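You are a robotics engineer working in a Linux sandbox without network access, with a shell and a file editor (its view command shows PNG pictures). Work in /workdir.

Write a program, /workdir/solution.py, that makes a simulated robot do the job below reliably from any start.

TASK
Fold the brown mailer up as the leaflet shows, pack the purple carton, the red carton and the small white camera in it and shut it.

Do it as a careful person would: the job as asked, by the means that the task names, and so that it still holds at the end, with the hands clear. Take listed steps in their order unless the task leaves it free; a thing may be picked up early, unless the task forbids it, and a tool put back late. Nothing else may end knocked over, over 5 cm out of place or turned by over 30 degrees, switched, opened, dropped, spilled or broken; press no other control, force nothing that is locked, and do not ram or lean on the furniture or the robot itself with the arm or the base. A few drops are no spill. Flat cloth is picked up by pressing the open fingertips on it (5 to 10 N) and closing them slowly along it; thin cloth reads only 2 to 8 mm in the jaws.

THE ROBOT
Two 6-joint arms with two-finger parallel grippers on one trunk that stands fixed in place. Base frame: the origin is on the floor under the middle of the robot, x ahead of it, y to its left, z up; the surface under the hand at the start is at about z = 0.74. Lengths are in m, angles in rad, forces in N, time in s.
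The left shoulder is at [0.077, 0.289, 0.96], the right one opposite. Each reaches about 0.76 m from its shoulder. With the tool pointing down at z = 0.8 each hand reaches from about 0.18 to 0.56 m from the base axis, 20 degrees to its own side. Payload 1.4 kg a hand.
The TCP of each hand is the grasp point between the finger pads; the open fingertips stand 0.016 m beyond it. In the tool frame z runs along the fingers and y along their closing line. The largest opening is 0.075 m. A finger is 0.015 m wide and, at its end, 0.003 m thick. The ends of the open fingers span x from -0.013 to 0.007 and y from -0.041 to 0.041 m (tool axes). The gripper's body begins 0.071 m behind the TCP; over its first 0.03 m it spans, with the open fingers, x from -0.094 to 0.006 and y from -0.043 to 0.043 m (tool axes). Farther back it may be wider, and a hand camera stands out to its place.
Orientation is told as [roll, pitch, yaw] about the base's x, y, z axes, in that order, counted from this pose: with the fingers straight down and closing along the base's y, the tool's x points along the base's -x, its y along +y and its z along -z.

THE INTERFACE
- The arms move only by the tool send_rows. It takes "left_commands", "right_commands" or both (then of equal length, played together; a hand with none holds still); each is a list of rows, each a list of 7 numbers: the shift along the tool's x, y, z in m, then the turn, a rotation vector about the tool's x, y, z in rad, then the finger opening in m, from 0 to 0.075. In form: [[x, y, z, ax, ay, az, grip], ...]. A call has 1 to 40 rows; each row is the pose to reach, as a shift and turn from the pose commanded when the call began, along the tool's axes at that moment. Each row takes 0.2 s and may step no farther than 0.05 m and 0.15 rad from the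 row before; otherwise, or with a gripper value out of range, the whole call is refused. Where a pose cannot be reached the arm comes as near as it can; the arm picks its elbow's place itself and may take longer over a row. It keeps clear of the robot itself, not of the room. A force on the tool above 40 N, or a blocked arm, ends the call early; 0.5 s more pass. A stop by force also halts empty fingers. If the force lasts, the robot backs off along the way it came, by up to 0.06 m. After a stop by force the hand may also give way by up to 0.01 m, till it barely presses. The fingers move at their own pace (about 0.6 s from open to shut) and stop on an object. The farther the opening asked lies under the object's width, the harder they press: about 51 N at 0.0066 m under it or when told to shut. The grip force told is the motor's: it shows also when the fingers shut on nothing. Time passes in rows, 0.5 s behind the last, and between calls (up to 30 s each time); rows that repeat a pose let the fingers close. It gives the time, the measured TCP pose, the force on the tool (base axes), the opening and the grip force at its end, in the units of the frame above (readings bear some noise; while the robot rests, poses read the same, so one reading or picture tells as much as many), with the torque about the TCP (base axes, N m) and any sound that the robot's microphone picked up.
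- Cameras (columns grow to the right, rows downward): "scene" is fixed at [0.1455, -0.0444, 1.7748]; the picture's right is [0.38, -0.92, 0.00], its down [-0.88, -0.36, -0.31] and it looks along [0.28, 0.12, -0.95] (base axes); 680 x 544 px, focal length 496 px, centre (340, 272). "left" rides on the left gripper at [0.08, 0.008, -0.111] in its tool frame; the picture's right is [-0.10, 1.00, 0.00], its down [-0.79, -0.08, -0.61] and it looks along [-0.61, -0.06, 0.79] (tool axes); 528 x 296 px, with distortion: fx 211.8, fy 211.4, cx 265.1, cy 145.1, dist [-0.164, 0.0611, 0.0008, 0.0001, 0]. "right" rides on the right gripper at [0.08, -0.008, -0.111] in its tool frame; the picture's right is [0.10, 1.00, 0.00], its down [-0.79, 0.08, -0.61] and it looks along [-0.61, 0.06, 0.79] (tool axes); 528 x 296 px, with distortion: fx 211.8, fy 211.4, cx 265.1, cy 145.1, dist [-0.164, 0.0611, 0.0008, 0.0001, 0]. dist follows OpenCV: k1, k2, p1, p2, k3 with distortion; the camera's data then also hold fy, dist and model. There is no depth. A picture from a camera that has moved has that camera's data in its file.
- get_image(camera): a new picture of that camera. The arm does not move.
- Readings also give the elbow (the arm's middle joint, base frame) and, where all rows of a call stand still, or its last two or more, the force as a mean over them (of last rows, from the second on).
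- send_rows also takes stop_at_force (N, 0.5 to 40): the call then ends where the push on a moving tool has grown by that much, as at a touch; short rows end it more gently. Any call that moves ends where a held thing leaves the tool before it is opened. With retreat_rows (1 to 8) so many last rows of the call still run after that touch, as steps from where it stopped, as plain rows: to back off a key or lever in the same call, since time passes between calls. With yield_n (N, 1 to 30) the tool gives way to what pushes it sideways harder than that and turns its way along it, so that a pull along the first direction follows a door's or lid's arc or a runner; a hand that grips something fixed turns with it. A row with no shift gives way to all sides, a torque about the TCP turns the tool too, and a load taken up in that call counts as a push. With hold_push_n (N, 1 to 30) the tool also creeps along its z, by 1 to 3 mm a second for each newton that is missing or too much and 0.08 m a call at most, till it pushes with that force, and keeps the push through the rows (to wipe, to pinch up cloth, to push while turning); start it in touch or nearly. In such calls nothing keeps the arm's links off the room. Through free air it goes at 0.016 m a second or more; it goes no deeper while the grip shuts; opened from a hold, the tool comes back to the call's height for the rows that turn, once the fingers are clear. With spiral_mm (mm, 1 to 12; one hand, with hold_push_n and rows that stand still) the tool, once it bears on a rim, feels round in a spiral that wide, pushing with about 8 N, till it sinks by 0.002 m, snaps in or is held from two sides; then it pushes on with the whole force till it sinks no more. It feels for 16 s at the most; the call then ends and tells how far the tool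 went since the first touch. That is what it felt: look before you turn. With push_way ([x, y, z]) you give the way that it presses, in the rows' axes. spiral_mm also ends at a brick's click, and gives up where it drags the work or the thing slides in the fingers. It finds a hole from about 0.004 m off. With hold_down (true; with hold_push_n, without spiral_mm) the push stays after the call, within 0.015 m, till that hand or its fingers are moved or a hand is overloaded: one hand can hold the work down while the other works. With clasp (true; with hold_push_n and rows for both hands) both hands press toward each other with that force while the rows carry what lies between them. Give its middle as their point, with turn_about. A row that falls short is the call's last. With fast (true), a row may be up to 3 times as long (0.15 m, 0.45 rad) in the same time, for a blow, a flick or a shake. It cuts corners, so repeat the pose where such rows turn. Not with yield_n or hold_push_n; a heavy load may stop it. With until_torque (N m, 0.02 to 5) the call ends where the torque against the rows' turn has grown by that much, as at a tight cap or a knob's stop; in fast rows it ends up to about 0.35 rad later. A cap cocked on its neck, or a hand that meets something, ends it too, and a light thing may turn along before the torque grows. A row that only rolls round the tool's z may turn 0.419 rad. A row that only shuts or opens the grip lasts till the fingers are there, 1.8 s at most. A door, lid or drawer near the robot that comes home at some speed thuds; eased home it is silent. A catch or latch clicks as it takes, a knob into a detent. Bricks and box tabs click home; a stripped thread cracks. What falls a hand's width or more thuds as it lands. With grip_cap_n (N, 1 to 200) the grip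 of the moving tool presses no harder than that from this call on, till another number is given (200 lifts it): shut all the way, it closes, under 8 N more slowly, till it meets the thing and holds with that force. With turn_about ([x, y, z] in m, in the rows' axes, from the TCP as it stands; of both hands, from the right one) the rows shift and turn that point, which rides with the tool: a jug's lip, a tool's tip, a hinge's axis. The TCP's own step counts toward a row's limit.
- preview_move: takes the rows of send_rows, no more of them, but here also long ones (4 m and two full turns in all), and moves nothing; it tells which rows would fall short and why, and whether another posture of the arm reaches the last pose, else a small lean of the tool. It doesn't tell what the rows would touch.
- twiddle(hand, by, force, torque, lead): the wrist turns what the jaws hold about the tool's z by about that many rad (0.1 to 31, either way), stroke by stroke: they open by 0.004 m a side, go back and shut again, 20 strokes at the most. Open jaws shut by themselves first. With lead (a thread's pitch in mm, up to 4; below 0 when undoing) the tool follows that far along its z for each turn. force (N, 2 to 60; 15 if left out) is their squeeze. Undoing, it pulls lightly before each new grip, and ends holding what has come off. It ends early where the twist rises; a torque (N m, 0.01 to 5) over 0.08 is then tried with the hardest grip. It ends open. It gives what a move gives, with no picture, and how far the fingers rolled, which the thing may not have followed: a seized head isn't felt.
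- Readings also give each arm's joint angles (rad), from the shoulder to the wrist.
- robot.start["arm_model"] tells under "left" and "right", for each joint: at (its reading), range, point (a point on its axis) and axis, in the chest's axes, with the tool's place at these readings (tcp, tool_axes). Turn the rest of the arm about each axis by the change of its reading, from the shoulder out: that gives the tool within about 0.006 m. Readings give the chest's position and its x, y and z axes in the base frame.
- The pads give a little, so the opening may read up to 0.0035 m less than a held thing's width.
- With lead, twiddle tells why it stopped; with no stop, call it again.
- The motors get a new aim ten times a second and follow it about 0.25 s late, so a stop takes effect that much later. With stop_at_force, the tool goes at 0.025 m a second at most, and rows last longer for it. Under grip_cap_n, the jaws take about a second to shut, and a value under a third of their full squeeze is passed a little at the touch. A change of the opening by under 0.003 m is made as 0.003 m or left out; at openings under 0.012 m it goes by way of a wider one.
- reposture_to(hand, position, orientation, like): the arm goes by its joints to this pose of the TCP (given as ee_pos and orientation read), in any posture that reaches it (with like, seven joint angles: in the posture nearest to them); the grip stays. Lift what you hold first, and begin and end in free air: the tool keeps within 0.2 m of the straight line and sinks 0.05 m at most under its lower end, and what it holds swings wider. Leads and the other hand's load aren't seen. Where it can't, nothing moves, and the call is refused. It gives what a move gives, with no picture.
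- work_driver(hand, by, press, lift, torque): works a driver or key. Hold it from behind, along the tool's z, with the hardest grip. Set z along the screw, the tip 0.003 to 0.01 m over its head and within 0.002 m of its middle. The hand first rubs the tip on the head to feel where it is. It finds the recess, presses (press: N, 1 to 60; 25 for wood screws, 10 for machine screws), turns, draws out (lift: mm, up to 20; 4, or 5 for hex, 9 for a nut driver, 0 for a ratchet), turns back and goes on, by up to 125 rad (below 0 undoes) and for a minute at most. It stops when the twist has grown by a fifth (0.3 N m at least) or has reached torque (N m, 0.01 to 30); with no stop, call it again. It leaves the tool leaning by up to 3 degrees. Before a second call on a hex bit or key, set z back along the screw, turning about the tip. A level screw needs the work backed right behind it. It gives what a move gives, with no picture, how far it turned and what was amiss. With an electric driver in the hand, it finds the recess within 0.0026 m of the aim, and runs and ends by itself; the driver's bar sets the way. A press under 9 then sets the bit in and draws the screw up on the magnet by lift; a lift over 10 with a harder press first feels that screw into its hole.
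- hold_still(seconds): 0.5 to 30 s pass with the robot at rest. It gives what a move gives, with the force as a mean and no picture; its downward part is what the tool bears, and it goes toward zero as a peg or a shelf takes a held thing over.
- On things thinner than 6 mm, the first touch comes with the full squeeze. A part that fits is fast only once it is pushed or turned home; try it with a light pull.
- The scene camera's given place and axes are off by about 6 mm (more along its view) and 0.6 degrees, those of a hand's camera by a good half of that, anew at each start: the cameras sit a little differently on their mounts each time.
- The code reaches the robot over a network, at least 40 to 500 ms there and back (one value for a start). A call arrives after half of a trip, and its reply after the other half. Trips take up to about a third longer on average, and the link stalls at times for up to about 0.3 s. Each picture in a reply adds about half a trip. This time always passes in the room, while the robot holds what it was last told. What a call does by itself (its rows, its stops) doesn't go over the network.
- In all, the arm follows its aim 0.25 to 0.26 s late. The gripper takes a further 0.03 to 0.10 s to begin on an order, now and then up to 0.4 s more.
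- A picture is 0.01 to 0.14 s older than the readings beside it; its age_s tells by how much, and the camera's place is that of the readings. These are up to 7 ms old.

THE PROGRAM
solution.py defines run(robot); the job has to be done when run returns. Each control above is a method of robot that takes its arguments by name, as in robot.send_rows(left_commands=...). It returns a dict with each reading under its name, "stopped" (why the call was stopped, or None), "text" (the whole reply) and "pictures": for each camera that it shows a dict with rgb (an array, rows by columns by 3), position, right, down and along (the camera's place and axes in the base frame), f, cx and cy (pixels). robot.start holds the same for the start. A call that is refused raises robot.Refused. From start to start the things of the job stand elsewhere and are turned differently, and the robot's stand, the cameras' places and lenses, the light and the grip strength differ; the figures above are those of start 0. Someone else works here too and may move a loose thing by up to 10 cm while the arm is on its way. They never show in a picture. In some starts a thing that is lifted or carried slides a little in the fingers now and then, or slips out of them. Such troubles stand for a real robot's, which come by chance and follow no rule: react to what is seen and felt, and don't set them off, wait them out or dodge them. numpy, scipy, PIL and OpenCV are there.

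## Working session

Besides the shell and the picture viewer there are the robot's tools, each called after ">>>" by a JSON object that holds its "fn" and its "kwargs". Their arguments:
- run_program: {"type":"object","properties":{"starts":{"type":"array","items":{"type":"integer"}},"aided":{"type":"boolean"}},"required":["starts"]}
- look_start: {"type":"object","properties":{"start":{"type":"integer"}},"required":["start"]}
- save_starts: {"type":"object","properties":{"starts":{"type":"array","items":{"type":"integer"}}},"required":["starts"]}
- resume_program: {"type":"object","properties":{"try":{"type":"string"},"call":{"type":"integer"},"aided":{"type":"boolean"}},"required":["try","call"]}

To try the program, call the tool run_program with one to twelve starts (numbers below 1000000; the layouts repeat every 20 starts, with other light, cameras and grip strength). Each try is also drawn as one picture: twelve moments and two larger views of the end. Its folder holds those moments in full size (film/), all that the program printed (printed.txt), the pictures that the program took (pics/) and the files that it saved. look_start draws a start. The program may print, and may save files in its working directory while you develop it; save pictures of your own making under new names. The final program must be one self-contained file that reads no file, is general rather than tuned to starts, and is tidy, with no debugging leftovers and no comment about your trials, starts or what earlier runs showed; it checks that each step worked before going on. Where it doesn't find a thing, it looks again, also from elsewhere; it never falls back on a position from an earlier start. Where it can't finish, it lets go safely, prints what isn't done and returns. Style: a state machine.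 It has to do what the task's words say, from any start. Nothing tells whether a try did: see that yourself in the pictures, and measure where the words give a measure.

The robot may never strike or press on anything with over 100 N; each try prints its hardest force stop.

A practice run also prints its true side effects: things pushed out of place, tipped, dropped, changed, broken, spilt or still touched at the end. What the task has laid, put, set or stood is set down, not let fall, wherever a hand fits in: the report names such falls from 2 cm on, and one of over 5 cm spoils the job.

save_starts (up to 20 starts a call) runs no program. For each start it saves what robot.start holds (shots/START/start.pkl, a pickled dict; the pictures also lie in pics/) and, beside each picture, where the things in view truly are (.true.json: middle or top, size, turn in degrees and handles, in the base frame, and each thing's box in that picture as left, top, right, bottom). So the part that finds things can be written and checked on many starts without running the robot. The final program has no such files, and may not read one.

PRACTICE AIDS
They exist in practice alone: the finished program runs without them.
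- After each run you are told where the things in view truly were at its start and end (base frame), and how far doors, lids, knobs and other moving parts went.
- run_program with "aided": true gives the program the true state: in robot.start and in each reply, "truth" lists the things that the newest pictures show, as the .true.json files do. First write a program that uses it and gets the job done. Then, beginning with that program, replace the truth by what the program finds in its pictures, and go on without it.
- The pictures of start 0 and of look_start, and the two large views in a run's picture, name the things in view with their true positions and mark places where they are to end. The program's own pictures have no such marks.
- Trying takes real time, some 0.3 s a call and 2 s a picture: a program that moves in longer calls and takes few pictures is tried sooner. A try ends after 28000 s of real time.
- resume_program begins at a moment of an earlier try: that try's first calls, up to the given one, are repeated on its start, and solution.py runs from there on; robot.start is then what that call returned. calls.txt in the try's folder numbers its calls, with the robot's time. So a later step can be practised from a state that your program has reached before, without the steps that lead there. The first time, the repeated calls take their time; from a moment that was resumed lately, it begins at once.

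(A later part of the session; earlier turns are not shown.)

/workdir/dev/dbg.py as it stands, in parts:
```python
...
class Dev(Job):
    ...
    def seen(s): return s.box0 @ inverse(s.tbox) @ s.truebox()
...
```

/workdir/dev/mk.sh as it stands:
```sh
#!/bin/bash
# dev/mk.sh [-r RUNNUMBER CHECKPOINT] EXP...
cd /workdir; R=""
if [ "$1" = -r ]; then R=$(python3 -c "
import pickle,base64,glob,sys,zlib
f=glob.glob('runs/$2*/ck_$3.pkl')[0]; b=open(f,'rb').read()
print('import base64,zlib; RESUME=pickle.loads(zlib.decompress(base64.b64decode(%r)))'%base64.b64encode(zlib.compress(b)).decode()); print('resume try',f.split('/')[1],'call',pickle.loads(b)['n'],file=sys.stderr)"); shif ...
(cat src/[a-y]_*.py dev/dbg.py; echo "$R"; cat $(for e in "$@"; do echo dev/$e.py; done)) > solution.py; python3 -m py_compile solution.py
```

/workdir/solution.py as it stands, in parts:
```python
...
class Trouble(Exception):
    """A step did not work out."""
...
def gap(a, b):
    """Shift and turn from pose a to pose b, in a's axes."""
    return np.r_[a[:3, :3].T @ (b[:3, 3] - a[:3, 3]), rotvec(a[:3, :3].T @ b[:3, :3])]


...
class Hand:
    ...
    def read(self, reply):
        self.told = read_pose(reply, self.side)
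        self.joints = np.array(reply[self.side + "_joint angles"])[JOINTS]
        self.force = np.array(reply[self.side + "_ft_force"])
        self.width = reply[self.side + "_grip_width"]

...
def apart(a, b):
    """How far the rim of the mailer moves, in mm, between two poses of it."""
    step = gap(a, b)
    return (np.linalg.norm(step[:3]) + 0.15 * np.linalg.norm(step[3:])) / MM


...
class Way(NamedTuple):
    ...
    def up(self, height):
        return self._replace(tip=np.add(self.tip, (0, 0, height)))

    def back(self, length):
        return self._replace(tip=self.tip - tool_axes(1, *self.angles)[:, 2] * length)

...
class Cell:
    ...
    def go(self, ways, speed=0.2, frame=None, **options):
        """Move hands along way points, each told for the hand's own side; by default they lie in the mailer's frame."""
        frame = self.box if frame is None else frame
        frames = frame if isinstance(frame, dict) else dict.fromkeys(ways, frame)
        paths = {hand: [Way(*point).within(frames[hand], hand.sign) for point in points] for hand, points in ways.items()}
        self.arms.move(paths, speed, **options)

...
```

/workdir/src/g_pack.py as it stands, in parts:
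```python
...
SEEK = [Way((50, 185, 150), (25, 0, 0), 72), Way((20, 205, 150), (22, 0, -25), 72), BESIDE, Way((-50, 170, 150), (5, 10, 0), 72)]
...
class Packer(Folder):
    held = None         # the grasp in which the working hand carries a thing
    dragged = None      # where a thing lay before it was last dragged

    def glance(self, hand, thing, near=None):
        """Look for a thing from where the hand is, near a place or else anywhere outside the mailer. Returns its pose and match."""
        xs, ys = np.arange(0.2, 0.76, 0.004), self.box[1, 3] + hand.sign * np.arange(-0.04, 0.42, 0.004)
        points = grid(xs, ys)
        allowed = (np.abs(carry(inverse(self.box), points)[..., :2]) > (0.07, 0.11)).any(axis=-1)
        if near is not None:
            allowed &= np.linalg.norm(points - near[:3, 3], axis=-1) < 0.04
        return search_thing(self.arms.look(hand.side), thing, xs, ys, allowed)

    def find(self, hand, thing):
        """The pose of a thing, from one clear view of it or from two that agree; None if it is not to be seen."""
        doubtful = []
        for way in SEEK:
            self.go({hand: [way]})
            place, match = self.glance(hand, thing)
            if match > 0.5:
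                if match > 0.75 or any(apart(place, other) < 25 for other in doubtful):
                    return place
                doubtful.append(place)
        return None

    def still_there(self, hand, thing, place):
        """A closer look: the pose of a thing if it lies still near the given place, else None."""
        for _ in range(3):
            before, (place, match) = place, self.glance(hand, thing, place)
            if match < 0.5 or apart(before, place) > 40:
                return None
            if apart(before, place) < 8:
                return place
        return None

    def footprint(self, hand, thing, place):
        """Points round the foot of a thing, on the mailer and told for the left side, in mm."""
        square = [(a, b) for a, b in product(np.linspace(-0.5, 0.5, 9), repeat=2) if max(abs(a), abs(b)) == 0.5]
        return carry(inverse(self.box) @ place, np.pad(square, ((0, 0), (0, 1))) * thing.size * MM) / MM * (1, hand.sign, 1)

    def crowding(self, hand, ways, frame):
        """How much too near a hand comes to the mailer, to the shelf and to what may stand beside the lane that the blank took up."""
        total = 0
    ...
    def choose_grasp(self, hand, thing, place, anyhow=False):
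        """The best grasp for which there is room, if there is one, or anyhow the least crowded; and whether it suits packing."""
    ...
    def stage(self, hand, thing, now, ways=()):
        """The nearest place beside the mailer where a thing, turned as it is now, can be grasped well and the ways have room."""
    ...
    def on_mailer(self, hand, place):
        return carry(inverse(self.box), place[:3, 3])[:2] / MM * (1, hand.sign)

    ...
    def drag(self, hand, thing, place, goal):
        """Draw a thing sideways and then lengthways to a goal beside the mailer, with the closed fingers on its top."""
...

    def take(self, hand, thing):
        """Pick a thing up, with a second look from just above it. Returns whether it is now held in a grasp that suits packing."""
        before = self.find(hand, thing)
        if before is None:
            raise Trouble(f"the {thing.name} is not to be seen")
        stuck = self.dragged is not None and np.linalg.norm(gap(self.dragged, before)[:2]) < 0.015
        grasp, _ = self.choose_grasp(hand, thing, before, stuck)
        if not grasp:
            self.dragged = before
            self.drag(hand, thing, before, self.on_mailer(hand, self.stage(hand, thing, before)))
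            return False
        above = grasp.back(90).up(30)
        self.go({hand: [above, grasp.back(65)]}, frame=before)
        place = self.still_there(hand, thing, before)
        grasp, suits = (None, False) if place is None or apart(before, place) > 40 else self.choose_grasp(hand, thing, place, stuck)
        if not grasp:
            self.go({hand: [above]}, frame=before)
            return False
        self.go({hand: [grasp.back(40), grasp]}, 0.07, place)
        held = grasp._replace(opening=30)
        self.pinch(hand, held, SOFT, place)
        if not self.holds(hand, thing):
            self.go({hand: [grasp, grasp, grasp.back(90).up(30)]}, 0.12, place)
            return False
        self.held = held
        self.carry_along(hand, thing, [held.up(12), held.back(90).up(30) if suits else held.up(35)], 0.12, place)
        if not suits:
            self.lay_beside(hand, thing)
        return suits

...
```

```bash
cd /workdir; grep -n "def apart" -A4 src/*.py; for t in sma pur red; do echo $t; grep -h "glance $t" runs/10[36]*/out.txt | awk '{print $3,$6,$7,$8}' | sort | head -22 | tr '\n' ';'; echo; grep -h "glance $t" runs/10[36]*/out.txt | wc -l; done; for d in runs/10[36]*; do echo -n "$(basename $d): "; grep -o "CK pick_[a-z0-9-]*" $d/out.txt | cut -c9- | tr '\n' ' '; echo; done
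```

```text
src/d_calib.py:185:def apart(a, b):
src/d_calib.py-186-    """How far the rim of the mailer moves, in mm, between two poses of it."""
src/d_calib.py-187-    step = gap(a, b)
src/d_calib.py-188-    return (np.linalg.norm(step[:3]) + 0.15 * np.linalg.norm(step[3:])) / MM
src/d_calib.py-189-
sma
q52 e[-2 -4 -88];q54 e[62 -107 -40];q56 e[62 -106 -28];q59 e[59 -102 -29];q60 e[62 -109 -40];q61 e[6 -5 -19];q61 e[62 -107 -31];q61 e[64 -104 -25];q63 e[6 5 2];q63 e[67 -107 -31];q64 e[7 5 3];q66 e[1 5 4];q71 e[0 0 -1];q71 e[8 6 -1];q71 e[8 6 1];q73 e[2 0 0];q74 e[2 2 -3];q74 e[2 3 -1];q75 e[1 1 -2];q76 e[3 1 2];q76 e[3 1 5];q76 e[3 1 6];
105
pur
q57 e[21 -3 2];q67 e[13 -3 -0];q71 e[7 -0 1];q72 e[1 -3 -2];q72 e[3 -1 -2];q72 e[5 -0 1];q72 e[7 -2 -2];q75 e[1 -2 0];q75 e[2 -3 -2];q75 e[4 -2 1];q75 e[4 -3 -1];q75 e[5 -2 -1];q75 e[6 -2 -1];q77 e[4 -0 0];q77 e[4 -1 -0];q77 e[4 -1 -1];q77 e[5 -3 -2];q77 e[6 -3 -1];q78 e[1 -3 -1];q78 e[3 -3 -1];q81 e[0 -3 2];q83 e[-0 -1 -0];
96
red
q35 e[84 -240 4];q36 e[-5 -177 -54];q46 e[29 -1 10];q47 e[6 -1 -0];q51 e[15 -2 -0];q54 e[5 -2 -2];q58 e[17 -3 -2];q59 e[5 -1 1];q65 e[5 -2 0];q67 e[1 -3 -1];q68 e[-0 -2 -1];q68 e[3 -1 -1];q69 e[3 -3 -0];q69 e[4 -1 -0];q70 e[-1 -3 -0];q72 e[2 -3 -0];q73 e[0 -3 -1];q73 e[4 -1 1];q73 e[4 -2 -0];q81 e[1 -0 -0];q83 e[2 -1 2];q83 e[3 -2 -2];
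84
103_start32: r3 r3-1 r2 r2-1 r2-2 r1 
103_start37: l3 r3 r2 r1 l1 l1-1 
103_start38: l3 r3 r3-1 r2 r2-1 r2-2 r1 l1 
103_start39: l3 r3 r2 r1 l1 l1-1 
103_start40: l3 r3 r2 r2-1 r2-2 r1 l1 
103_start41: l3 r3 r2 r2-1 r1 l1 l1-1 
106_start47: r3 r3-1 r2 r1 l1 
106_start48: l3 r3 r2 r2-1 r1 l1 
106_start49: r3 r3-1 r2 r2-1 r1 l1 l1-1 l1-2 l1-3 
106_start50: l3 r3 r2 r1 l1 l1-1 
106_start51: r3 r3-1 r2 r2-1 r1 l1 
106_start53: l3 r3 r2 r1 l1 
106_start54: r3 r3-1 r2 r2-1 r1 l1 
106_start56: l3 r3 r2 r2-1 r1 l1 
```

```bash
cd /workdir; python3 - <<'E'
def sub(f,a,b):
    s=open(f).read(); assert s.count(a)==1,(f,a); open(f,'w').write(s.replace(a,b))
def between(f,a,b,new):
    s=open(f).read(); i=s.index(a); j=s.index(b,i); open(f,'w').write(s[:i]+new+s[j:])
f='src/g_pack.py'
sub(f,'''    dragged = None      # where a thing lay before it was last dragged
''','''    dragged = None      # where a thing lay before it was last dragged
    missed = None       # where a thing was last found and then not made out by a closer look
''')
between(f,'    def find(','    def footprint(','''    def find(self, hand, thing):
        """The pose of a thing, from one clear view of it or else from two that agree; None if it is not to be seen."""
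        doubtful = []
        for way in SEEK:
            self.go({hand: [way]})
            place, match = self.glance(hand, thing)
            if match > 0.75:
                return place
            if match > 0.5:
                doubtful.append((match, place))
        agreeing = [(match, place) for match, place in doubtful if sum(apart(place, other) < 25 for _, other in doubtful) > 1]
        return max(agreeing, key=lambda option: option[0])[1] if agreeing else None

    def still_there(self, hand, thing, found):
        """A closer look: the pose of a thing if it lies still near where it was found, else None.

        The hand's shadow or what lies behind the thing can spoil this view, so a place at which it has been found again is trusted.
        """
        place = found
        for _ in range(3):
            before, (place, match) = place, self.glance(hand, thing, place)
            if match > 0.5 and apart(before, place) < 8:
                return place
            if match < 0.65 or apart(found, place) > 40:
                break
        missed, self.missed = self.missed, found
        return found if missed is not None and apart(missed, found) < 12 else None

''')
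between(f,'    def take(','        self.go({hand: [grasp.back(40), grasp]}','''    def take(self, hand, thing):
        """Pick a thing up, with a second look from just above it. Returns whether it is now held in a grasp that suits packing."""
        place = found = self.find(hand, thing)
        if found is None:
            raise Trouble(f"the {thing.name} is not to be seen")
        stuck = self.dragged is not None and np.linalg.norm(gap(self.dragged, found)[:2]) < 0.015
        grasp, suits = self.choose_grasp(hand, thing, found, stuck)
        if grasp:
            above = grasp.back(90).up(30)
            self.go({hand: [above, grasp.back(65)]}, frame=found)
            place = self.still_there(hand, thing, found)
            grasp, suits = (None, False) if place is None else self.choose_grasp(hand, thing, place, stuck)
            if not grasp:
                self.go({hand: [above]}, frame=found)
        if place is None:
            return False
        if not grasp:
            self.dragged = place
            self.drag(hand, thing, place, self.on_mailer(hand, self.stage(hand, thing, place)))
            return False
''')
E
sed -n '/    def take(self, hand/,/return suits/p' src/g_pack.py; cat src/*.py > solution.py; python3 -m py_compile solution.py; dev/mk.sh go
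```

```text
    def take(self, hand, thing):
        """Pick a thing up, with a second look from just above it. Returns whether it is now held in a grasp that suits packing."""
        place = found = self.find(hand, thing)
        if found is None:
            raise Trouble(f"the {thing.name} is not to be seen")
        stuck = self.dragged is not None and np.linalg.norm(gap(self.dragged, found)[:2]) < 0.015
        grasp, suits = self.choose_grasp(hand, thing, found, stuck)
        if grasp:
            above = grasp.back(90).up(30)
            self.go({hand: [above, grasp.back(65)]}, frame=found)
            place = self.still_there(hand, thing, found)
            grasp, suits = (None, False) if place is None else self.choose_grasp(hand, thing, place, stuck)
            if not grasp:
                self.go({hand: [above]}, frame=found)
        if place is None:
            return False
        if not grasp:
            self.dragged = place
            self.drag(hand, thing, place, self.on_mailer(hand, self.stage(hand, thing, place)))
            return False
        self.go({hand: [grasp.back(40), grasp]}, 0.07, place)
        held = grasp._replace(opening=30)
        self.pinch(hand, held, SOFT, place)
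        if not self.holds(hand, thing):
            self.go({hand: [grasp, grasp, grasp.back(90).up(30)]}, 0.12, place)
            return False
        self.held = held
        self.carry_along(hand, thing, [held.up(12), held.back(90).up(30) if suits else held.up(35)], 0.12, place)
        if not suits:
            self.lay_beside(hand, thing)
        return suits
```

>>> {"fn": "run_program", "kwargs": {"starts": [1023,1029,57,58,59,63,64,66,69,71,72,75], "aided": true}}

```text
start 1023: the program ran to its end; ended at 955 s after 512 calls; force stops 0; side effects: none; picture: runs/109_start1023/film.png
truly, at the start (base frame, m): brown mailer middle [0.386, 0.123, 0.741], turned -92.0 degrees; purple carton middle [0.508, -0.096, 0.748], turned -94.0 degrees; brown mailer inside top [0.39, 0.123, 0.743], turned -92.0 degrees; red carton middle [0.643, -0.093, 0.748], turned -97.0 degrees; small white camera middle [0.534, 0.343, 0.754], turned -89.0 degrees; brown mailer left front ear middle [0.295, 0.254, 0.741], turned to -0.0 degrees (shut 90.0, open 0.0); brown mailer left outer wall middle [0.391, 0.262, 0.741], turned to 0.0 degrees (shut 90.0, open 0.0); brown mailer front wall middle [0.289, 0.126, 0.741], turned to 0.0 degrees (shut 90.0, open 0.0); brown mailer left wall top middle [0.392, 0.301, 0.741], turned to 0.0 degrees (shut 90.0, open 0.0); brown mailer left inner wall middle [0.394, 0.339, 0.741], turned to 0.0 degrees (shut 90.0, open 0.0); brown mailer left back ear middle [0.486, 0.247, 0.741], turned to 0.0 degrees (shut 90.0, open 0.0); brown mailer back wall middle [0.483, 0.119, 0.741], turned to -0.0 degrees (shut 90.0, open 0.0); folded red t-shirt middle [0.353, -0.258, 0.771], turned -89.0 degrees; travel bottle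 middle [0.495, -0.286, 0.782], turned -90.0 degrees; folded yellow t-shirt middle [0.351, -0.255, 0.75], turned -91.0 degrees; brown mailer right front ear middle [0.286, -0.001, 0.741], turned to -0.0 degrees (shut 90.0, open 0.0)
truly, at the end (base frame, m): brown mailer right wall top middle [0.408, -0.1, 0.813], turned to 90.2 degrees (shut 90.0, open 0.0); brown mailer left wall top middle [0.403, 0.101, 0.813], turned to 87.1 degrees (shut 90.0, open 0.0); brown mailer right front ear middle [0.373, -0.1, 0.776], turned to 89.5 degrees (shut 90.0, open 0.0); brown mailer right outer wall middle [0.408, -0.103, 0.777], turned to 89.6 degrees (shut 90.0, open 0.0); brown mailer right lid wing middle [0.408, -0.09, 0.784], turned to 92.3 degrees (shut 90.0, open 0.0); brown mailer right inner wall middle [0.407, -0.096, 0.778], turned to 89.2 degrees (shut 90.0, open 0.0); brown mailer left outer wall middle [0.403, 0.104, 0.777], turned to 89.6 degrees (shut 90.0, open 0.0); brown mailer left lid wing middle [0.404, 0.091, 0.784], turned to 93.4 degrees (shut 90.0, open 0.0); brown mailer left inner wall middle [0.403, 0.097, 0.778], turned to 92.3 degrees (shut 90.0, open 0.0); folded red t-shirt middle [0.353, -0.258, 0.771], turned -89.0 degrees; folded yellow t-shirt middle [0.351, -0.255, 0.75], turned -91.0 degrees; travel bottle middle [0.495, -0.17, 0.782], turned -115.0 degrees; brown mailer lid middle [0.406, 0.001, 0.81], turned to 91.2 degrees (shut 90.0, open 0.0); brown mailer front wall middle [0.343, -0.001, 0.777], turned to 89.4 degrees (shut 90.0, open 0.0); brown mailer tuck flap middle [0.346, -0.001, 0.776], turned to 88.4 degrees (shut 90.0, open 0.0); travel bottle middle [0.495, -0.228, 0.782], turned -65.0 degrees
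truly, parts that move: brown mailer left front ear turns from 90 (shut) to 0 (open) degrees: -0 at the start, -12.4 to 164.4 on the way, 89.6 at the end; brown mailer left outer wall turns from 90 (shut) to 0 (open) degrees: 0 at the start, -1 to 90.6 on the way, 89.6 at the end; brown mailer front wall turns from 90 (shut) to 0 (open) degrees: 0 at the start, 0 to 141 on the way, 89.4 at the end; brown mailer left wall top turns from 90 (shut) to 0 (open) degrees: 0 at the start, -0.5 to 90.5 on the way, 87.1 at the end; brown mailer left inner wall turns from 90 (shut) to 0 (open) degrees: 0 at the start, 0 to 125.2 on the way, 92.3 at the end; brown mailer left back ear turns from 90 (shut) to 0 (open) degrees: 0 at the start, 0 to 172 on the way, 89.6 at the end; brown mailer back wall turns from 90 (shut) to 0 (open) degrees: -0 at the start, -0 to 92.2 on the way, 91 at the end; brown mailer right front ear turns from 90 (shut) to 0 (open) degrees: -0 at the start, -12.4 to 164.9 on the way, 89.5 at the end
END inspect

start 1029: the program ran to its end; ended at 812 s after 546 calls; force stops 0; side effects: none; picture: runs/109_start1029/film.png
truly, at the start (base frame, m): brown mailer middle [0.437, -0.04, 0.741], turned -84.0 degrees; purple carton middle [0.578, -0.237, 0.748], turned -86.0 degrees; brown mailer inside top [0.441, -0.039, 0.743], turned -84.0 degrees; red carton middle [0.672, -0.231, 0.748], turned -88.0 degrees; small white camera middle [0.602, 0.203, 0.754], turned -58.0 degrees; brown mailer right front ear middle [0.356, -0.177, 0.741], turned to -0.0 degrees (shut 90.0, open 0.0); brown mailer right outer wall middle [0.452, -0.178, 0.741], turned to 0.0 degrees (shut 90.0, open 0.0); brown mailer right wall top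 middle [0.456, -0.216, 0.741], turned to 0.0 degrees (shut 90.0, open 0.0); brown mailer front wall middle [0.341, -0.05, 0.741], turned to 0.0 degrees (shut 90.0, open 0.0); brown mailer right inner wall middle [0.46, -0.254, 0.741], turned to 0.0 degrees (shut 90.0, open 0.0); brown mailer left front ear middle [0.329, 0.077, 0.741], turned to -0.0 degrees (shut 90.0, open 0.0); brown mailer right back ear middle [0.546, -0.156, 0.741], turned to 0.0 degrees (shut 90.0, open 0.0); travel bottle middle [0.545, -0.32, 0.782], turned -115.0 degrees; brown mailer left outer wall middle [0.423, 0.099, 0.741], turned to 0.0 degrees (shut 90.0, open 0.0); folded red t-shirt middle [0.403, -0.408, 0.771], turned -89.0 degrees; brown mailer left wall top middle [0.418, 0.137, 0.741], turned to 0.0 degrees (shut 90.0, open 0.0)
truly, at the end (base frame, m): brown mailer right wall top middle [0.403, -0.109, 0.813], turned to 90.1 degrees (shut 90.0, open 0.0); brown mailer left wall top middle [0.409, 0.091, 0.813], turned to 89.2 degrees (shut 90.0, open 0.0); brown mailer right front ear middle [0.368, -0.108, 0.776], turned to 89.5 degrees (shut 90.0, open 0.0); brown mailer right outer wall middle [0.403, -0.112, 0.777], turned to 89.6 degrees (shut 90.0, open 0.0); brown mailer right lid wing middle [0.404, -0.099, 0.784], turned to 93.0 degrees (shut 90.0, open 0.0); brown mailer right inner wall middle [0.403, -0.105, 0.778], turned to 89.4 degrees (shut 90.0, open 0.0); brown mailer left outer wall middle [0.409, 0.095, 0.777], turned to 89.6 degrees (shut 90.0, open 0.0); brown mailer left lid wing middle [0.41, 0.084, 0.784], turned to 89.2 degrees (shut 90.0, open 0.0); brown mailer left inner wall middle [0.409, 0.088, 0.778], turned to 90.3 degrees (shut 90.0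, open 0.0); brown mailer lid middle [0.406, -0.009, 0.81], turned to 91.3 degrees (shut 90.0, open 0.0); brown mailer front wall middle [0.344, -0.007, 0.777], turned to 89.4 degrees (shut 90.0, open 0.0); brown mailer tuck flap middle [0.347, -0.007, 0.776], turned to 88.4 degrees (shut 90.0, open 0.0); brown mailer back wall middle [0.467, -0.011, 0.777], turned to 90.9 degrees (shut 90.0, open 0.0); travel bottle middle [0.545, -0.32, 0.782], turned -115.0 degrees; teal t-shirt middle [0.424, 0.393, 0.775], its own corners (two of the hem, then the upper outer ends) [[0.417, 0.466, 0.746], [0.401, 0.438, 0.745], [0.44, 0.334, 0.748], [0.384, 0.489, 0.745]], the middle of its top edge [0.44, 0.442, 0.788], 20% lying open; folded red t-shirt middle [0.403, -0.408, 0.771], turned -89.0 degrees
truly, parts that move: brown mailer right front ear turns from 90 (shut) to 0 (open) degrees: -0 at the start, -8.2 to 165.3 on the way, 89.5 at the end; brown mailer right outer wall turns from 90 (shut) to 0 (open) degrees: 0 at the start, -1.3 to 90.5 on the way, 89.6 at the end; brown mailer right wall top turns from 90 (shut) to 0 (open) degrees: 0 at the start, -0.5 to 92.6 on the way, 90.1 at the end; brown mailer front wall turns from 90 (shut) to 0 (open) degrees: 0 at the start, 0 to 139 on the way, 89.4 at the end; brown mailer right inner wall turns from 90 (shut) to 0 (open) degrees: 0 at the start, 0 to 127.2 on the way, 89.4 at the end; brown mailer left front ear turns from 90 (shut) to 0 (open) degrees: -0 at the start, -8.2 to 165.5 on the way, 89.5 at the end; brown mailer right back ear turns from 90 (shut) to 0 (open) degrees: 0 at the start, 0 to 172 on the way, 89.6 at the end; brown mailer left outer wall turns from 90 (shut) to 0 (open) degrees: 0 at the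 start, 0 to 90.4 on the way, 89.6 at the end
END inspect

start 57: the program ran to its end; ended at 861 s after 517 calls; force stops 1, the hardest at 40 N; side effects: none; picture: runs/109_start57/film.png
truly, at the start (base frame, m): brown mailer middle [0.34, 0.06, 0.741], turned -99.0 degrees; purple carton middle [0.474, -0.17, 0.748], turned -87.0 degrees; brown mailer inside top [0.344, 0.059, 0.743], turned -99.0 degrees; red carton middle [0.587, -0.169, 0.748], turned -86.0 degrees; small white camera middle [0.489, 0.29, 0.754], turned -110.0 degrees; folded red t-shirt middle [0.303, -0.358, 0.771], turned -89.0 degrees; travel bottle middle [0.445, -0.386, 0.782], turned -90.0 degrees; folded yellow t-shirt middle [0.301, -0.355, 0.75], turned -91.0 degrees; brown mailer left front ear middle [0.266, 0.201, 0.741], turned to -0.0 degrees (shut 90.0, open 0.0); brown mailer left outer wall middle [0.362, 0.197, 0.741], turned to 0.0 degrees (shut 90.0, open 0.0); travel bottle middle [0.503, -0.386, 0.782], turned -65.0 degrees; travel bottle middle [0.445, -0.328, 0.782], turned -65.0 degrees; brown mailer left wall top middle [0.368, 0.235, 0.741], turned to 0.0 degrees (shut 90.0, open 0.0); brown mailer front wall middle [0.244, 0.075, 0.741], turned to 0.0 degrees (shut 90.0, open 0.0); brown mailer left inner wall middle [0.374, 0.273, 0.741], turned to 0.0 degrees (shut 90.0, open 0.0); travel bottle middle [0.503, -0.328, 0.782], turned -115.0 degrees
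truly, at the end (base frame, m): brown mailer right wall top middle [0.383, -0.093, 0.813], turned to 88.6 degrees (shut 90.0, open 0.0); brown mailer left wall top middle [0.4, 0.107, 0.813], turned to 89.8 degrees (shut 90.0, open 0.0); brown mailer right front ear middle [0.349, -0.09, 0.776], turned to 89.5 degrees (shut 90.0, open 0.0); brown mailer right outer wall middle [0.383, -0.096, 0.777], turned to 89.6 degrees (shut 90.0, open 0.0); brown mailer right lid wing middle [0.385, -0.083, 0.784], turned to 92.4 degrees (shut 90.0, open 0.0); brown mailer right inner wall middle [0.383, -0.089, 0.778], turned to 90.8 degrees (shut 90.0, open 0.0); brown mailer left outer wall middle [0.4, 0.11, 0.777], turned to 89.6 degrees (shut 90.0, open 0.0); brown mailer left lid wing middle [0.4, 0.099, 0.784], turned to 90.6 degrees (shut 90.0, open 0.0); brown mailer left inner wall middle [0.4, 0.103, 0.778], turned to 89.6 degrees (shut 90.0, open 0.0); brown mailer lid middle [0.392, 0.007, 0.81], turned to 91.2 degrees (shut 90.0, open 0.0); brown mailer front wall middle [0.33, 0.012, 0.777], turned to 89.3 degrees (shut 90.0, open 0.0); brown mailer tuck flap middle [0.333, 0.012, 0.776], turned to 88.5 degrees (shut 90.0, open 0.0); travel bottle middle [0.445, -0.27, 0.782], turned -115.0 degrees; brown mailer back wall middle [0.452, 0.002, 0.777], turned to 91.0 degrees (shut 90.0, open 0.0); travel bottle middle [0.503, -0.27, 0.782], turned -90.0 degrees; travel bottle middle [0.445, -0.328, 0.782], turned -65.0 degrees
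truly, parts that move: brown mailer left front ear turns from 90 (shut) to 0 (open) degrees: -0 at the start, -0.1 to 164.8 on the way, 89.6 at the end; brown mailer left outer wall turns from 90 (shut) to 0 (open) degrees: 0 at the start, -0.3 to 90.6 on the way, 89.6 at the end; brown mailer left wall top turns from 90 (shut) to 0 (open) degrees: 0 at the start, -0.6 to 92.2 on the way, 89.8 at the end; brown mailer front wall turns from 90 (shut) to 0 (open) degrees: 0 at the start, 0 to 134.1 on the way, 89.3 at the end; brown mailer left inner wall turns from 90 (shut) to 0 (open) degrees: 0 at the start, 0 to 128 on the way, 89.6 at the end; brown mailer right wall top turns from 90 (shut) to 0 (open) degrees: 0 at the start, -2.5 to 97.8 on the way, 88.6 at the end; brown mailer right inner wall turns from 90 (shut) to 0 (open) degrees: 0 at the start, 0 to 106.2 on the way, 90.8 at the end; brown mailer right outer wall turns from 90 (shut) to 0 (open) degrees: 0 at the start, 0 to 90.4 on the way, 89.6 at the end
END inspect

start 58: the program ran to its end; ended at 904 s after 503 calls; force stops 0; side effects: none; picture: runs/109_start58/film.png
truly, at the start (base frame, m): brown mailer middle [0.331, 0.048, 0.741], turned -103.0 degrees; purple carton middle [0.534, -0.193, 0.748], turned -85.0 degrees; brown mailer inside top [0.335, 0.047, 0.743], turned -103.0 degrees; red carton middle [0.655, -0.176, 0.748], turned -56.0 degrees; small white camera middle [0.554, 0.25, 0.754], turned -124.0 degrees; brown mailer right inner wall middle [0.282, -0.163, 0.741], turned to 0.0 degrees (shut 90.0, open 0.0); brown mailer right back ear middle [0.395, -0.098, 0.741], turned to 0.0 degrees (shut 90.0, open 0.0); brown mailer right wall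 top middle [0.291, -0.125, 0.741], turned to 0.0 degrees (shut 90.0, open 0.0); brown mailer left outer wall middle [0.363, 0.183, 0.741], turned to 0.0 degrees (shut 90.0, open 0.0); brown mailer front wall middle [0.237, 0.07, 0.741], turned to 0.0 degrees (shut 90.0, open 0.0); brown mailer left front ear middle [0.267, 0.194, 0.741], turned to -0.0 degrees (shut 90.0, open 0.0); brown mailer right outer wall middle [0.3, -0.088, 0.741], turned to 0.0 degrees (shut 90.0, open 0.0); brown mailer left wall top middle [0.371, 0.221, 0.741], turned to 0.0 degrees (shut 90.0, open 0.0); travel bottle middle [0.495, -0.27, 0.782], turned -115.0 degrees; brown mailer left back ear middle [0.453, 0.15, 0.741], turned to 0.0 degrees (shut 90.0, open 0.0); brown mailer back wall middle [0.426, 0.026, 0.741], turned to -0.0 degrees (shut 90.0, open 0.0)
truly, at the end (base frame, m): brown mailer right wall top middle [0.394, -0.104, 0.813], turned to 87.6 degrees (shut 90.0, open 0.0); brown mailer left wall top middle [0.403, 0.096, 0.813], turned to 89.2 degrees (shut 90.0, open 0.0); brown mailer right front ear middle [0.36, -0.103, 0.776], turned to 89.6 degrees (shut 90.0, open 0.0); brown mailer right outer wall middle [0.394, -0.108, 0.777], turned to 89.6 degrees (shut 90.0, open 0.0); brown mailer right lid wing middle [0.396, -0.095, 0.784], turned to 91.7 degrees (shut 90.0, open 0.0); brown mailer right inner wall middle [0.394, -0.1, 0.778], turned to 91.9 degrees (shut 90.0, open 0.0); brown mailer left outer wall middle [0.403, 0.099, 0.777], turned to 89.6 degrees (shut 90.0, open 0.0); brown mailer left lid wing middle [0.404, 0.088, 0.784], turned to 90.0 degrees (shut 90.0, open 0.0); brown mailer left inner wall middle [0.403, 0.092, 0.778], turned to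 90.2 degrees (shut 90.0, open 0.0); brown mailer lid middle [0.399, -0.004, 0.81], turned to 91.2 degrees (shut 90.0, open 0.0); brown mailer front wall middle [0.337, -0.001, 0.777], turned to 89.3 degrees (shut 90.0, open 0.0); brown mailer tuck flap middle [0.34, -0.002, 0.776], turned to 88.4 degrees (shut 90.0, open 0.0); brown mailer back wall middle [0.459, -0.007, 0.777], turned to 91.0 degrees (shut 90.0, open 0.0); travel bottle middle [0.495, -0.27, 0.782], turned -115.0 degrees; folded red t-shirt middle [0.353, -0.358, 0.771], turned -89.0 degrees; folded yellow t-shirt middle [0.351, -0.355, 0.75], turned -91.0 degrees
truly, parts that move: brown mailer right inner wall turns from 90 (shut) to 0 (open) degrees: 0 at the start, 0 to 109.5 on the way, 91.9 at the end; brown mailer right back ear turns from 90 (shut) to 0 (open) degrees: 0 at the start, 0 to 172 on the way, 89.7 at the end; brown mailer right wall top turns from 90 (shut) to 0 (open) degrees: 0 at the start, -1.3 to 97.8 on the way, 87.6 at the end; brown mailer left outer wall turns from 90 (shut) to 0 (open) degrees: 0 at the start, 0 to 90.6 on the way, 89.6 at the end; brown mailer front wall turns from 90 (shut) to 0 (open) degrees: 0 at the start, 0 to 139.6 on the way, 89.3 at the end; brown mailer left front ear turns from 90 (shut) to 0 (open) degrees: -0 at the start, -9.6 to 164.2 on the way, 89.5 at the end; brown mailer right outer wall turns from 90 (shut) to 0 (open) degrees: 0 at the start, -0.1 to 90.4 on the way, 89.6 at the end; brown mailer left wall top turns from 90 (shut) to 0 (open) degrees: 0 at the start, -0.9 to 92.5 on the way, 89.2 at the end
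END inspect

start 59: the program ran to its end; ended at 898 s after 550 calls; force stops 0; side effects: none; picture: runs/109_start59/film.png
truly, at the start (base frame, m): brown mailer middle [0.269, 0.058, 0.741], turned -73.0 degrees; purple carton middle [0.475, -0.112, 0.748], turned -65.0 degrees; brown mailer inside top [0.273, 0.059, 0.743], turned -73.0 degrees; red carton middle [0.609, -0.111, 0.748], turned -96.0 degrees; small white camera middle [0.472, 0.323, 0.754], turned -99.0 degrees; brown mailer left back ear middle [0.322, 0.208, 0.741], turned to 0.0 degrees (shut 90.0, open 0.0); brown mailer left lid wing middle [0.418, 0.228, 0.741], turned to 0.0 degrees (shut 90.0, open 0.0); brown mailer back wall middle [0.362, 0.087, 0.741], turned to -0.0 degrees (shut 90.0, open 0.0); brown mailer left outer wall middle [0.228, 0.19, 0.741], turned to 0.0 degrees (shut 90.0, open 0.0); brown mailer lid middle [0.453, 0.115, 0.741], turned to -0.0 degrees (shut 90.0, open 0.0); brown mailer left wall top middle [0.216, 0.227, 0.741], turned to 0.0 degrees (shut 90.0, open 0.0); folded red t-shirt middle [0.303, -0.308, 0.771], turned -89.0 degrees; brown mailer left inner wall middle [0.205, 0.264, 0.741], turned to 0.0 degrees (shut 90.0, open 0.0); folded yellow t-shirt middle [0.301, -0.305, 0.75], turned -91.0 degrees; travel bottle middle [0.445, -0.336, 0.782], turned -90.0 degrees; brown mailer tuck flap middle [0.54, 0.142, 0.741], turned to -0.0 degrees (shut 90.0, open 0.0)
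truly, at the end (base frame, m): brown mailer right wall top middle [0.386, -0.105, 0.813], turned to 88.4 degrees (shut 90.0, open 0.0); brown mailer left wall top middle [0.388, 0.095, 0.813], turned to 88.3 degrees (shut 90.0, open 0.0); brown mailer right front ear middle [0.351, -0.105, 0.776], turned to 89.6 degrees (shut 90.0, open 0.0); brown mailer right outer wall middle [0.386, -0.109, 0.777], turned to 89.6 degrees (shut 90.0, open 0.0); brown mailer right lid wing middle [0.387, -0.096, 0.784], turned to 91.5 degrees (shut 90.0, open 0.0); brown mailer right inner wall middle [0.386, -0.101, 0.778], turned to 91.0 degrees (shut 90.0, open 0.0); brown mailer left outer wall middle [0.388, 0.098, 0.777], turned to 89.6 degrees (shut 90.0, open 0.0); brown mailer left lid wing middle [0.389, 0.086, 0.784], turned to 91.8 degrees (shut 90.0, open 0.0); brown mailer left inner wall middle [0.388, 0.091, 0.778], turned to 91.1 degrees (shut 90.0, open 0.0); travel bottle middle [0.445, -0.22, 0.782], turned -115.0 degrees; brown mailer lid middle [0.387, -0.005, 0.81], turned to 91.1 degrees (shut 90.0, open 0.0); brown mailer front wall middle [0.325, -0.004, 0.777], turned to 89.3 degrees (shut 90.0, open 0.0); brown mailer tuck flap middle [0.328, -0.004, 0.776], turned to 88.5 degrees (shut 90.0, open 0.0); folded red t-shirt middle [0.303, -0.308, 0.771], turned -89.0 degrees; travel bottle middle [0.445, -0.278, 0.782], turned -65.0 degrees; folded yellow t-shirt middle [0.301, -0.305, 0.75], turned -91.0 degrees
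truly, parts that move: brown mailer left back ear turns from 90 (shut) to 0 (open) degrees: 0 at the start, 0 to 172 on the way, 89.6 at the end; brown mailer left lid wing turns from 90 (shut) to 0 (open) degrees: 0 at the start, -2.7 to 172 on the way, 91.8 at the end; brown mailer back wall turns from 90 (shut) to 0 (open) degrees: -0 at the start, -0 to 92.2 on the way, 91.1 at the end; brown mailer left outer wall turns from 90 (shut) to 0 (open) degrees: 0 at the start, -0.6 to 90.5 on the way, 89.6 at the end; brown mailer lid turns from 90 (shut) to 0 (open) degrees: -0 at the start, -11.2 to 91.2 on the way, 91.1 at the end; brown mailer left wall top turns from 90 (shut) to 0 (open) degrees: 0 at the start, -2 to 91.6 on the way, 88.3 at the end; brown mailer left inner wall turns from 90 (shut) to 0 (open) degrees: 0 at the start, 0 to 111.2 on the way, 91.1 at the end; brown mailer tuck flap turns from 90 (shut) to 0 (open) degrees: -0 at the start, -0 to 131.7 on the way, 88.5 at the end
END inspect

start 63: the program ran to its end; ended at 785 s after 483 calls; force stops 0; side effects: none; picture: runs/109_start63/film.png
truly, at the start (base frame, m): brown mailer middle [0.386, 0.123, 0.741], turned -92.0 degrees; purple carton middle [0.508, -0.096, 0.748], turned -94.0 degrees; brown mailer inside top [0.39, 0.123, 0.743], turned -92.0 degrees; red carton middle [0.643, -0.092, 0.748], turned -97.0 degrees; small white camera middle [0.534, 0.343, 0.754], turned -89.0 degrees; brown mailer right inner wall middle [0.378, -0.093, 0.741], turned to 0.0 degrees (shut 90.0, open 0.0); brown mailer right wall top middle [0.38, -0.055, 0.741], turned to 0.0 degrees (shut 90.0, open 0.0); brown mailer right outer wall middle [0.381, -0.016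, 0.741], turned to 0.0 degrees (shut 90.0, open 0.0); brown mailer right front ear middle [0.286, -0.001, 0.741], turned to -0.0 degrees (shut 90.0, open 0.0); folded red t-shirt middle [0.353, -0.258, 0.771], turned -89.0 degrees; folded yellow t-shirt middle [0.351, -0.255, 0.75], turned -91.0 degrees; travel bottle middle [0.495, -0.17, 0.782], turned -115.0 degrees; brown mailer front wall middle [0.289, 0.126, 0.741], turned to 0.0 degrees (shut 90.0, open 0.0); travel bottle middle [0.495, -0.228, 0.782], turned -65.0 degrees; brown mailer left front ear middle [0.295, 0.254, 0.741], turned to -0.0 degrees (shut 90.0, open 0.0); brown mailer right back ear middle [0.477, -0.008, 0.741], turned to 0.0 degrees (shut 90.0, open 0.0)
truly, at the end (base frame, m): brown mailer right wall top middle [0.406, -0.097, 0.813], turned to 90.2 degrees (shut 90.0, open 0.0); brown mailer left wall top middle [0.412, 0.103, 0.813], turned to 90.4 degrees (shut 90.0, open 0.0); brown mailer right front ear middle [0.372, -0.096, 0.776], turned to 89.5 degrees (shut 90.0, open 0.0); brown mailer right outer wall middle [0.406, -0.1, 0.777], turned to 89.6 degrees (shut 90.0, open 0.0); brown mailer right lid wing middle [0.408, -0.088, 0.784], turned to 92.2 degrees (shut 90.0, open 0.0); brown mailer right inner wall middle [0.406, -0.093, 0.778], turned to 89.2 degrees (shut 90.0, open 0.0); brown mailer left outer wall middle [0.412, 0.107, 0.777], turned to 89.6 degrees (shut 90.0, open 0.0); brown mailer left lid wing middle [0.413, 0.095, 0.784], turned to 90.3 degrees (shut 90.0, open 0.0); brown mailer left inner wall middle [0.412, 0.1, 0.777], turned to 89.1 degrees (shut 90.0, open 0.0); folded red t-shirt middle [0.353, -0.258, 0.771], turned -89.0 degrees; folded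 yellow t-shirt middle [0.351, -0.255, 0.75], turned -91.0 degrees; travel bottle middle [0.495, -0.17, 0.782], turned -115.0 degrees; brown mailer lid middle [0.41, 0.003, 0.81], turned to 91.2 degrees (shut 90.0, open 0.0); brown mailer front wall middle [0.347, 0.005, 0.777], turned to 89.3 degrees (shut 90.0, open 0.0); brown mailer tuck flap middle [0.35, 0.005, 0.776], turned to 88.5 degrees (shut 90.0, open 0.0); travel bottle middle [0.495, -0.228, 0.782], turned -65.0 degrees
truly, parts that move: brown mailer right inner wall turns from 90 (shut) to 0 (open) degrees: 0 at the start, 0 to 104.5 on the way, 89.2 at the end; brown mailer right wall top turns from 90 (shut) to 0 (open) degrees: 0 at the start, -2.5 to 91.1 on the way, 90.2 at the end; brown mailer right outer wall turns from 90 (shut) to 0 (open) degrees: 0 at the start, 0 to 90.4 on the way, 89.6 at the end; brown mailer right front ear turns from 90 (shut) to 0 (open) degrees: -0 at the start, -10.5 to 165.2 on the way, 89.5 at the end; brown mailer front wall turns from 90 (shut) to 0 (open) degrees: 0 at the start, 0 to 140.1 on the way, 89.3 at the end; brown mailer left front ear turns from 90 (shut) to 0 (open) degrees: -0 at the start, -10.5 to 163.7 on the way, 89.6 at the end; brown mailer right back ear turns from 90 (shut) to 0 (open) degrees: 0 at the start, 0 to 172 on the way, 89.6 at the end; brown mailer left outer wall turns from 90 (shut) to 0 (open) degrees: 0 at the start, 0 to 90.5 on the way, 89.6 at the end
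END inspect

start 64: the program ran to its end; ended at 904 s after 524 calls; force stops 0; side effects: none; picture: runs/109_start64/film.png
truly, at the start (base frame, m): brown mailer middle [0.253, 0.078, 0.741], turned -94.0 degrees; purple carton middle [0.454, -0.128, 0.748], turned -73.0 degrees; brown mailer inside top [0.257, 0.078, 0.743], turned -94.0 degrees; red carton middle [0.616, -0.132, 0.748], turned -89.0 degrees; small white camera middle [0.466, 0.305, 0.754], turned -89.0 degrees; brown mailer left outer wall middle [0.262, 0.217, 0.741], turned to 0.0 degrees (shut 90.0, open 0.0); brown mailer left back ear middle [0.357, 0.199, 0.741], turned to 0.0 degrees (shut 90.0, open 0.0); travel bottle middle [0.445, -0.336, 0.782], turned -90.0 degrees; brown mailer left wall top middle [0.265, 0.256, 0.741], turned to 0.0 degrees (shut 90.0, open 0.0); folded red t-shirt middle [0.303, -0.308, 0.771], turned -89.0 degrees; brown mailer back wall middle [0.35, 0.072, 0.741], turned to -0.0 degrees (shut 90.0, open 0.0); brown mailer left inner wall middle [0.268, 0.294, 0.741], turned to 0.0 degrees (shut 90.0, open 0.0); travel bottle middle [0.503, -0.336, 0.782], turned -65.0 degrees; folded yellow t-shirt middle [0.301, -0.305, 0.75], turned -91.0 degrees; brown mailer front wall middle [0.156, 0.085, 0.741], turned to 0.0 degrees (shut 90.0, open 0.0); brown mailer left lid wing middle [0.453, 0.183, 0.741], turned to 0.0 degrees (shut 90.0, open 0.0)
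truly, at the end (base frame, m): brown mailer right wall top middle [0.393, -0.106, 0.813], turned to 89.4 degrees (shut 90.0, open 0.0); brown mailer left wall top middle [0.4, 0.094, 0.813], turned to 87.3 degrees (shut 90.0, open 0.0); brown mailer right front ear middle [0.359, -0.105, 0.776], turned to 89.6 degrees (shut 90.0, open 0.0); brown mailer right outer wall middle [0.393, -0.109, 0.777], turned to 89.6 degrees (shut 90.0, open 0.0); brown mailer right lid wing middle [0.394, -0.097, 0.784], turned to 90.9 degrees (shut 90.0, open 0.0); brown mailer left outer wall middle [0.4, 0.098, 0.777], turned to 89.6 degrees (shut 90.0, open 0.0); brown mailer left lid wing middle [0.4, 0.085, 0.784], turned to 92.3 degrees (shut 90.0, open 0.0); brown mailer right inner wall middle [0.393, -0.102, 0.778], turned to 90.0 degrees (shut 90.0, open 0.0); brown mailer left inner wall middle [0.399, 0.091, 0.778], turned to 92.1 degrees (shut 90.0, open 0.0); travel bottle middle [0.445, -0.22, 0.782], turned -115.0 degrees; brown mailer lid middle [0.397, -0.006, 0.81], turned to 91.2 degrees (shut 90.0, open 0.0); brown mailer front wall middle [0.334, -0.004, 0.777], turned to 89.3 degrees (shut 90.0, open 0.0); brown mailer tuck flap middle [0.337, -0.004, 0.776], turned to 88.5 degrees (shut 90.0, open 0.0); folded red t-shirt middle [0.303, -0.308, 0.771], turned -89.0 degrees; travel bottle middle [0.445, -0.278, 0.782], turned -65.0 degrees; folded yellow t-shirt middle [0.301, -0.305, 0.75], turned -91.0 degrees
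truly, parts that move: brown mailer left outer wall turns from 90 (shut) to 0 (open) degrees: 0 at the start, -0.6 to 90.6 on the way, 89.6 at the end; brown mailer left back ear turns from 90 (shut) to 0 (open) degrees: 0 at the start, 0 to 172 on the way, 89.6 at the end; brown mailer left wall top turns from 90 (shut) to 0 (open) degrees: 0 at the start, -0.7 to 91 on the way, 87.3 at the end; brown mailer back wall turns from 90 (shut) to 0 (open) degrees: -0 at the start, -0 to 92.2 on the way, 91 at the end; brown mailer left inner wall turns from 90 (shut) to 0 (open) degrees: 0 at the start, 0 to 114.6 on the way, 92.1 at the end; brown mailer front wall turns from 90 (shut) to 0 (open) degrees: 0 at the start, 0 to 138.6 on the way, 89.3 at the end; brown mailer left lid wing turns from 90 (shut) to 0 (open) degrees: 0 at the start, -2.3 to 172 on the way, 92.3 at the end; brown mailer right back ear turns from 90 (shut) to 0 (open) degrees: 0 at the start, 0 to 172 on the way, 89.6 at the end
END inspect

start 66: the program ran to its end; ended at 880 s after 562 calls; force stops 0; side effects: none; picture: runs/109_start66/film.png
truly, at the start (base frame, m): brown mailer middle [0.33, -0.051, 0.741], turned -88.0 degrees; purple carton middle [0.459, -0.269, 0.748], turned -81.0 degrees; brown mailer inside top [0.334, -0.051, 0.743], turned -88.0 degrees; red carton middle [0.619, -0.279, 0.748], turned -95.0 degrees; small white camera middle [0.496, 0.179, 0.754], turned -86.0 degrees; brown mailer left front ear middle [0.231, 0.073, 0.741], turned to -0.0 degrees (shut 90.0, open 0.0); brown mailer left outer wall middle [0.326, 0.087, 0.741], turned to 0.0 degrees (shut 90.0, open 0.0); brown mailer left wall top middle [0.325, 0.126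, 0.741], turned to 0.0 degrees (shut 90.0, open 0.0); brown mailer right front ear middle [0.238, -0.182, 0.741], turned to -0.0 degrees (shut 90.0, open 0.0); brown mailer front wall middle [0.234, -0.054, 0.741], turned to 0.0 degrees (shut 90.0, open 0.0); brown mailer right outer wall middle [0.334, -0.19, 0.741], turned to 0.0 degrees (shut 90.0, open 0.0); brown mailer right wall top middle [0.336, -0.229, 0.741], turned to 0.0 degrees (shut 90.0, open 0.0); brown mailer left inner wall middle [0.324, 0.165, 0.741], turned to 0.0 degrees (shut 90.0, open 0.0); brown mailer right inner wall middle [0.337, -0.267, 0.741], turned to 0.0 degrees (shut 90.0, open 0.0); brown mailer left back ear middle [0.422, 0.079, 0.741], turned to 0.0 degrees (shut 90.0, open 0.0); brown mailer right back ear middle [0.43, -0.176, 0.741], turned to 0.0 degrees (shut 90.0, open 0.0)
truly, at the end (base frame, m): brown mailer right wall top middle [0.398, -0.104, 0.813], turned to 86.7 degrees (shut 90.0, open 0.0); brown mailer left wall top middle [0.412, 0.096, 0.812], turned to 92.1 degrees (shut 90.0, open 0.0); brown mailer right front ear middle [0.364, -0.101, 0.776], turned to 89.6 degrees (shut 90.0, open 0.0); brown mailer right outer wall middle [0.398, -0.107, 0.777], turned to 89.6 degrees (shut 90.0, open 0.0); brown mailer right lid wing middle [0.4, -0.094, 0.784], turned to 94.4 degrees (shut 90.0, open 0.0); brown mailer right inner wall middle [0.399, -0.1, 0.778], turned to 92.7 degrees (shut 90.0, open 0.0); brown mailer left outer wall middle [0.412, 0.1, 0.777], turned to 89.6 degrees (shut 90.0, open 0.0); brown mailer left lid wing middle [0.412, 0.088, 0.784], turned to 90.5 degrees (shut 90.0, open 0.0); brown mailer left inner wall middle [0.411, 0.092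, 0.777], turned to 87.3 degrees (shut 90.0, open 0.0); brown mailer lid middle [0.405, -0.004, 0.81], turned to 91.2 degrees (shut 90.0, open 0.0); brown mailer front wall middle [0.343, 0.0, 0.777], turned to 89.3 degrees (shut 90.0, open 0.0); brown mailer tuck flap middle [0.346, 0.0, 0.776], turned to 88.5 degrees (shut 90.0, open 0.0); brown mailer back wall middle [0.466, -0.008, 0.777], turned to 91.0 degrees (shut 90.0, open 0.0); teal t-shirt middle [0.324, 0.343, 0.775], its own corners (two of the hem, then the upper outer ends) [[0.317, 0.416, 0.746], [0.301, 0.388, 0.745], [0.34, 0.284, 0.748], [0.284, 0.439, 0.745]], the middle of its top edge [0.34, 0.392, 0.788], 20% lying open; laundry tray middle [0.305, 0.35, 0.751], turned -90.0 degrees; travel bottle middle [0.445, -0.37, 0.782], turned -115.0 degrees
truly, parts that move: brown mailer left front ear turns from 90 (shut) to 0 (open) degrees: -0 at the start, -6.6 to 165.4 on the way, 89.6 at the end; brown mailer left outer wall turns from 90 (shut) to 0 (open) degrees: 0 at the start, 0 to 90.4 on the way, 89.6 at the end; brown mailer left wall top turns from 90 (shut) to 0 (open) degrees: 0 at the start, -1.9 to 97.9 on the way, 92.1 at the end; brown mailer right front ear turns from 90 (shut) to 0 (open) degrees: -0 at the start, -6.6 to 163.2 on the way, 89.6 at the end; brown mailer front wall turns from 90 (shut) to 0 (open) degrees: 0 at the start, 0 to 138.2 on the way, 89.3 at the end; brown mailer right outer wall turns from 90 (shut) to 0 (open) degrees: 0 at the start, -2.8 to 90.5 on the way, 89.6 at the end; brown mailer right wall top turns from 90 (shut) to 0 (open) degrees: 0 at the start, -0.5 to 90.1 on the way, 86.7 at the end; brown mailer left inner wall turns from 90 (shut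) to 0 (open) degrees: 0 at the start, 0 to 99 on the way, 87.3 at the end
END inspect

start 69: the program ran to its end; ended at 1010 s after 549 calls; force stops 1, the hardest at 40 N; side effects: none; picture: runs/109_start69/film.png
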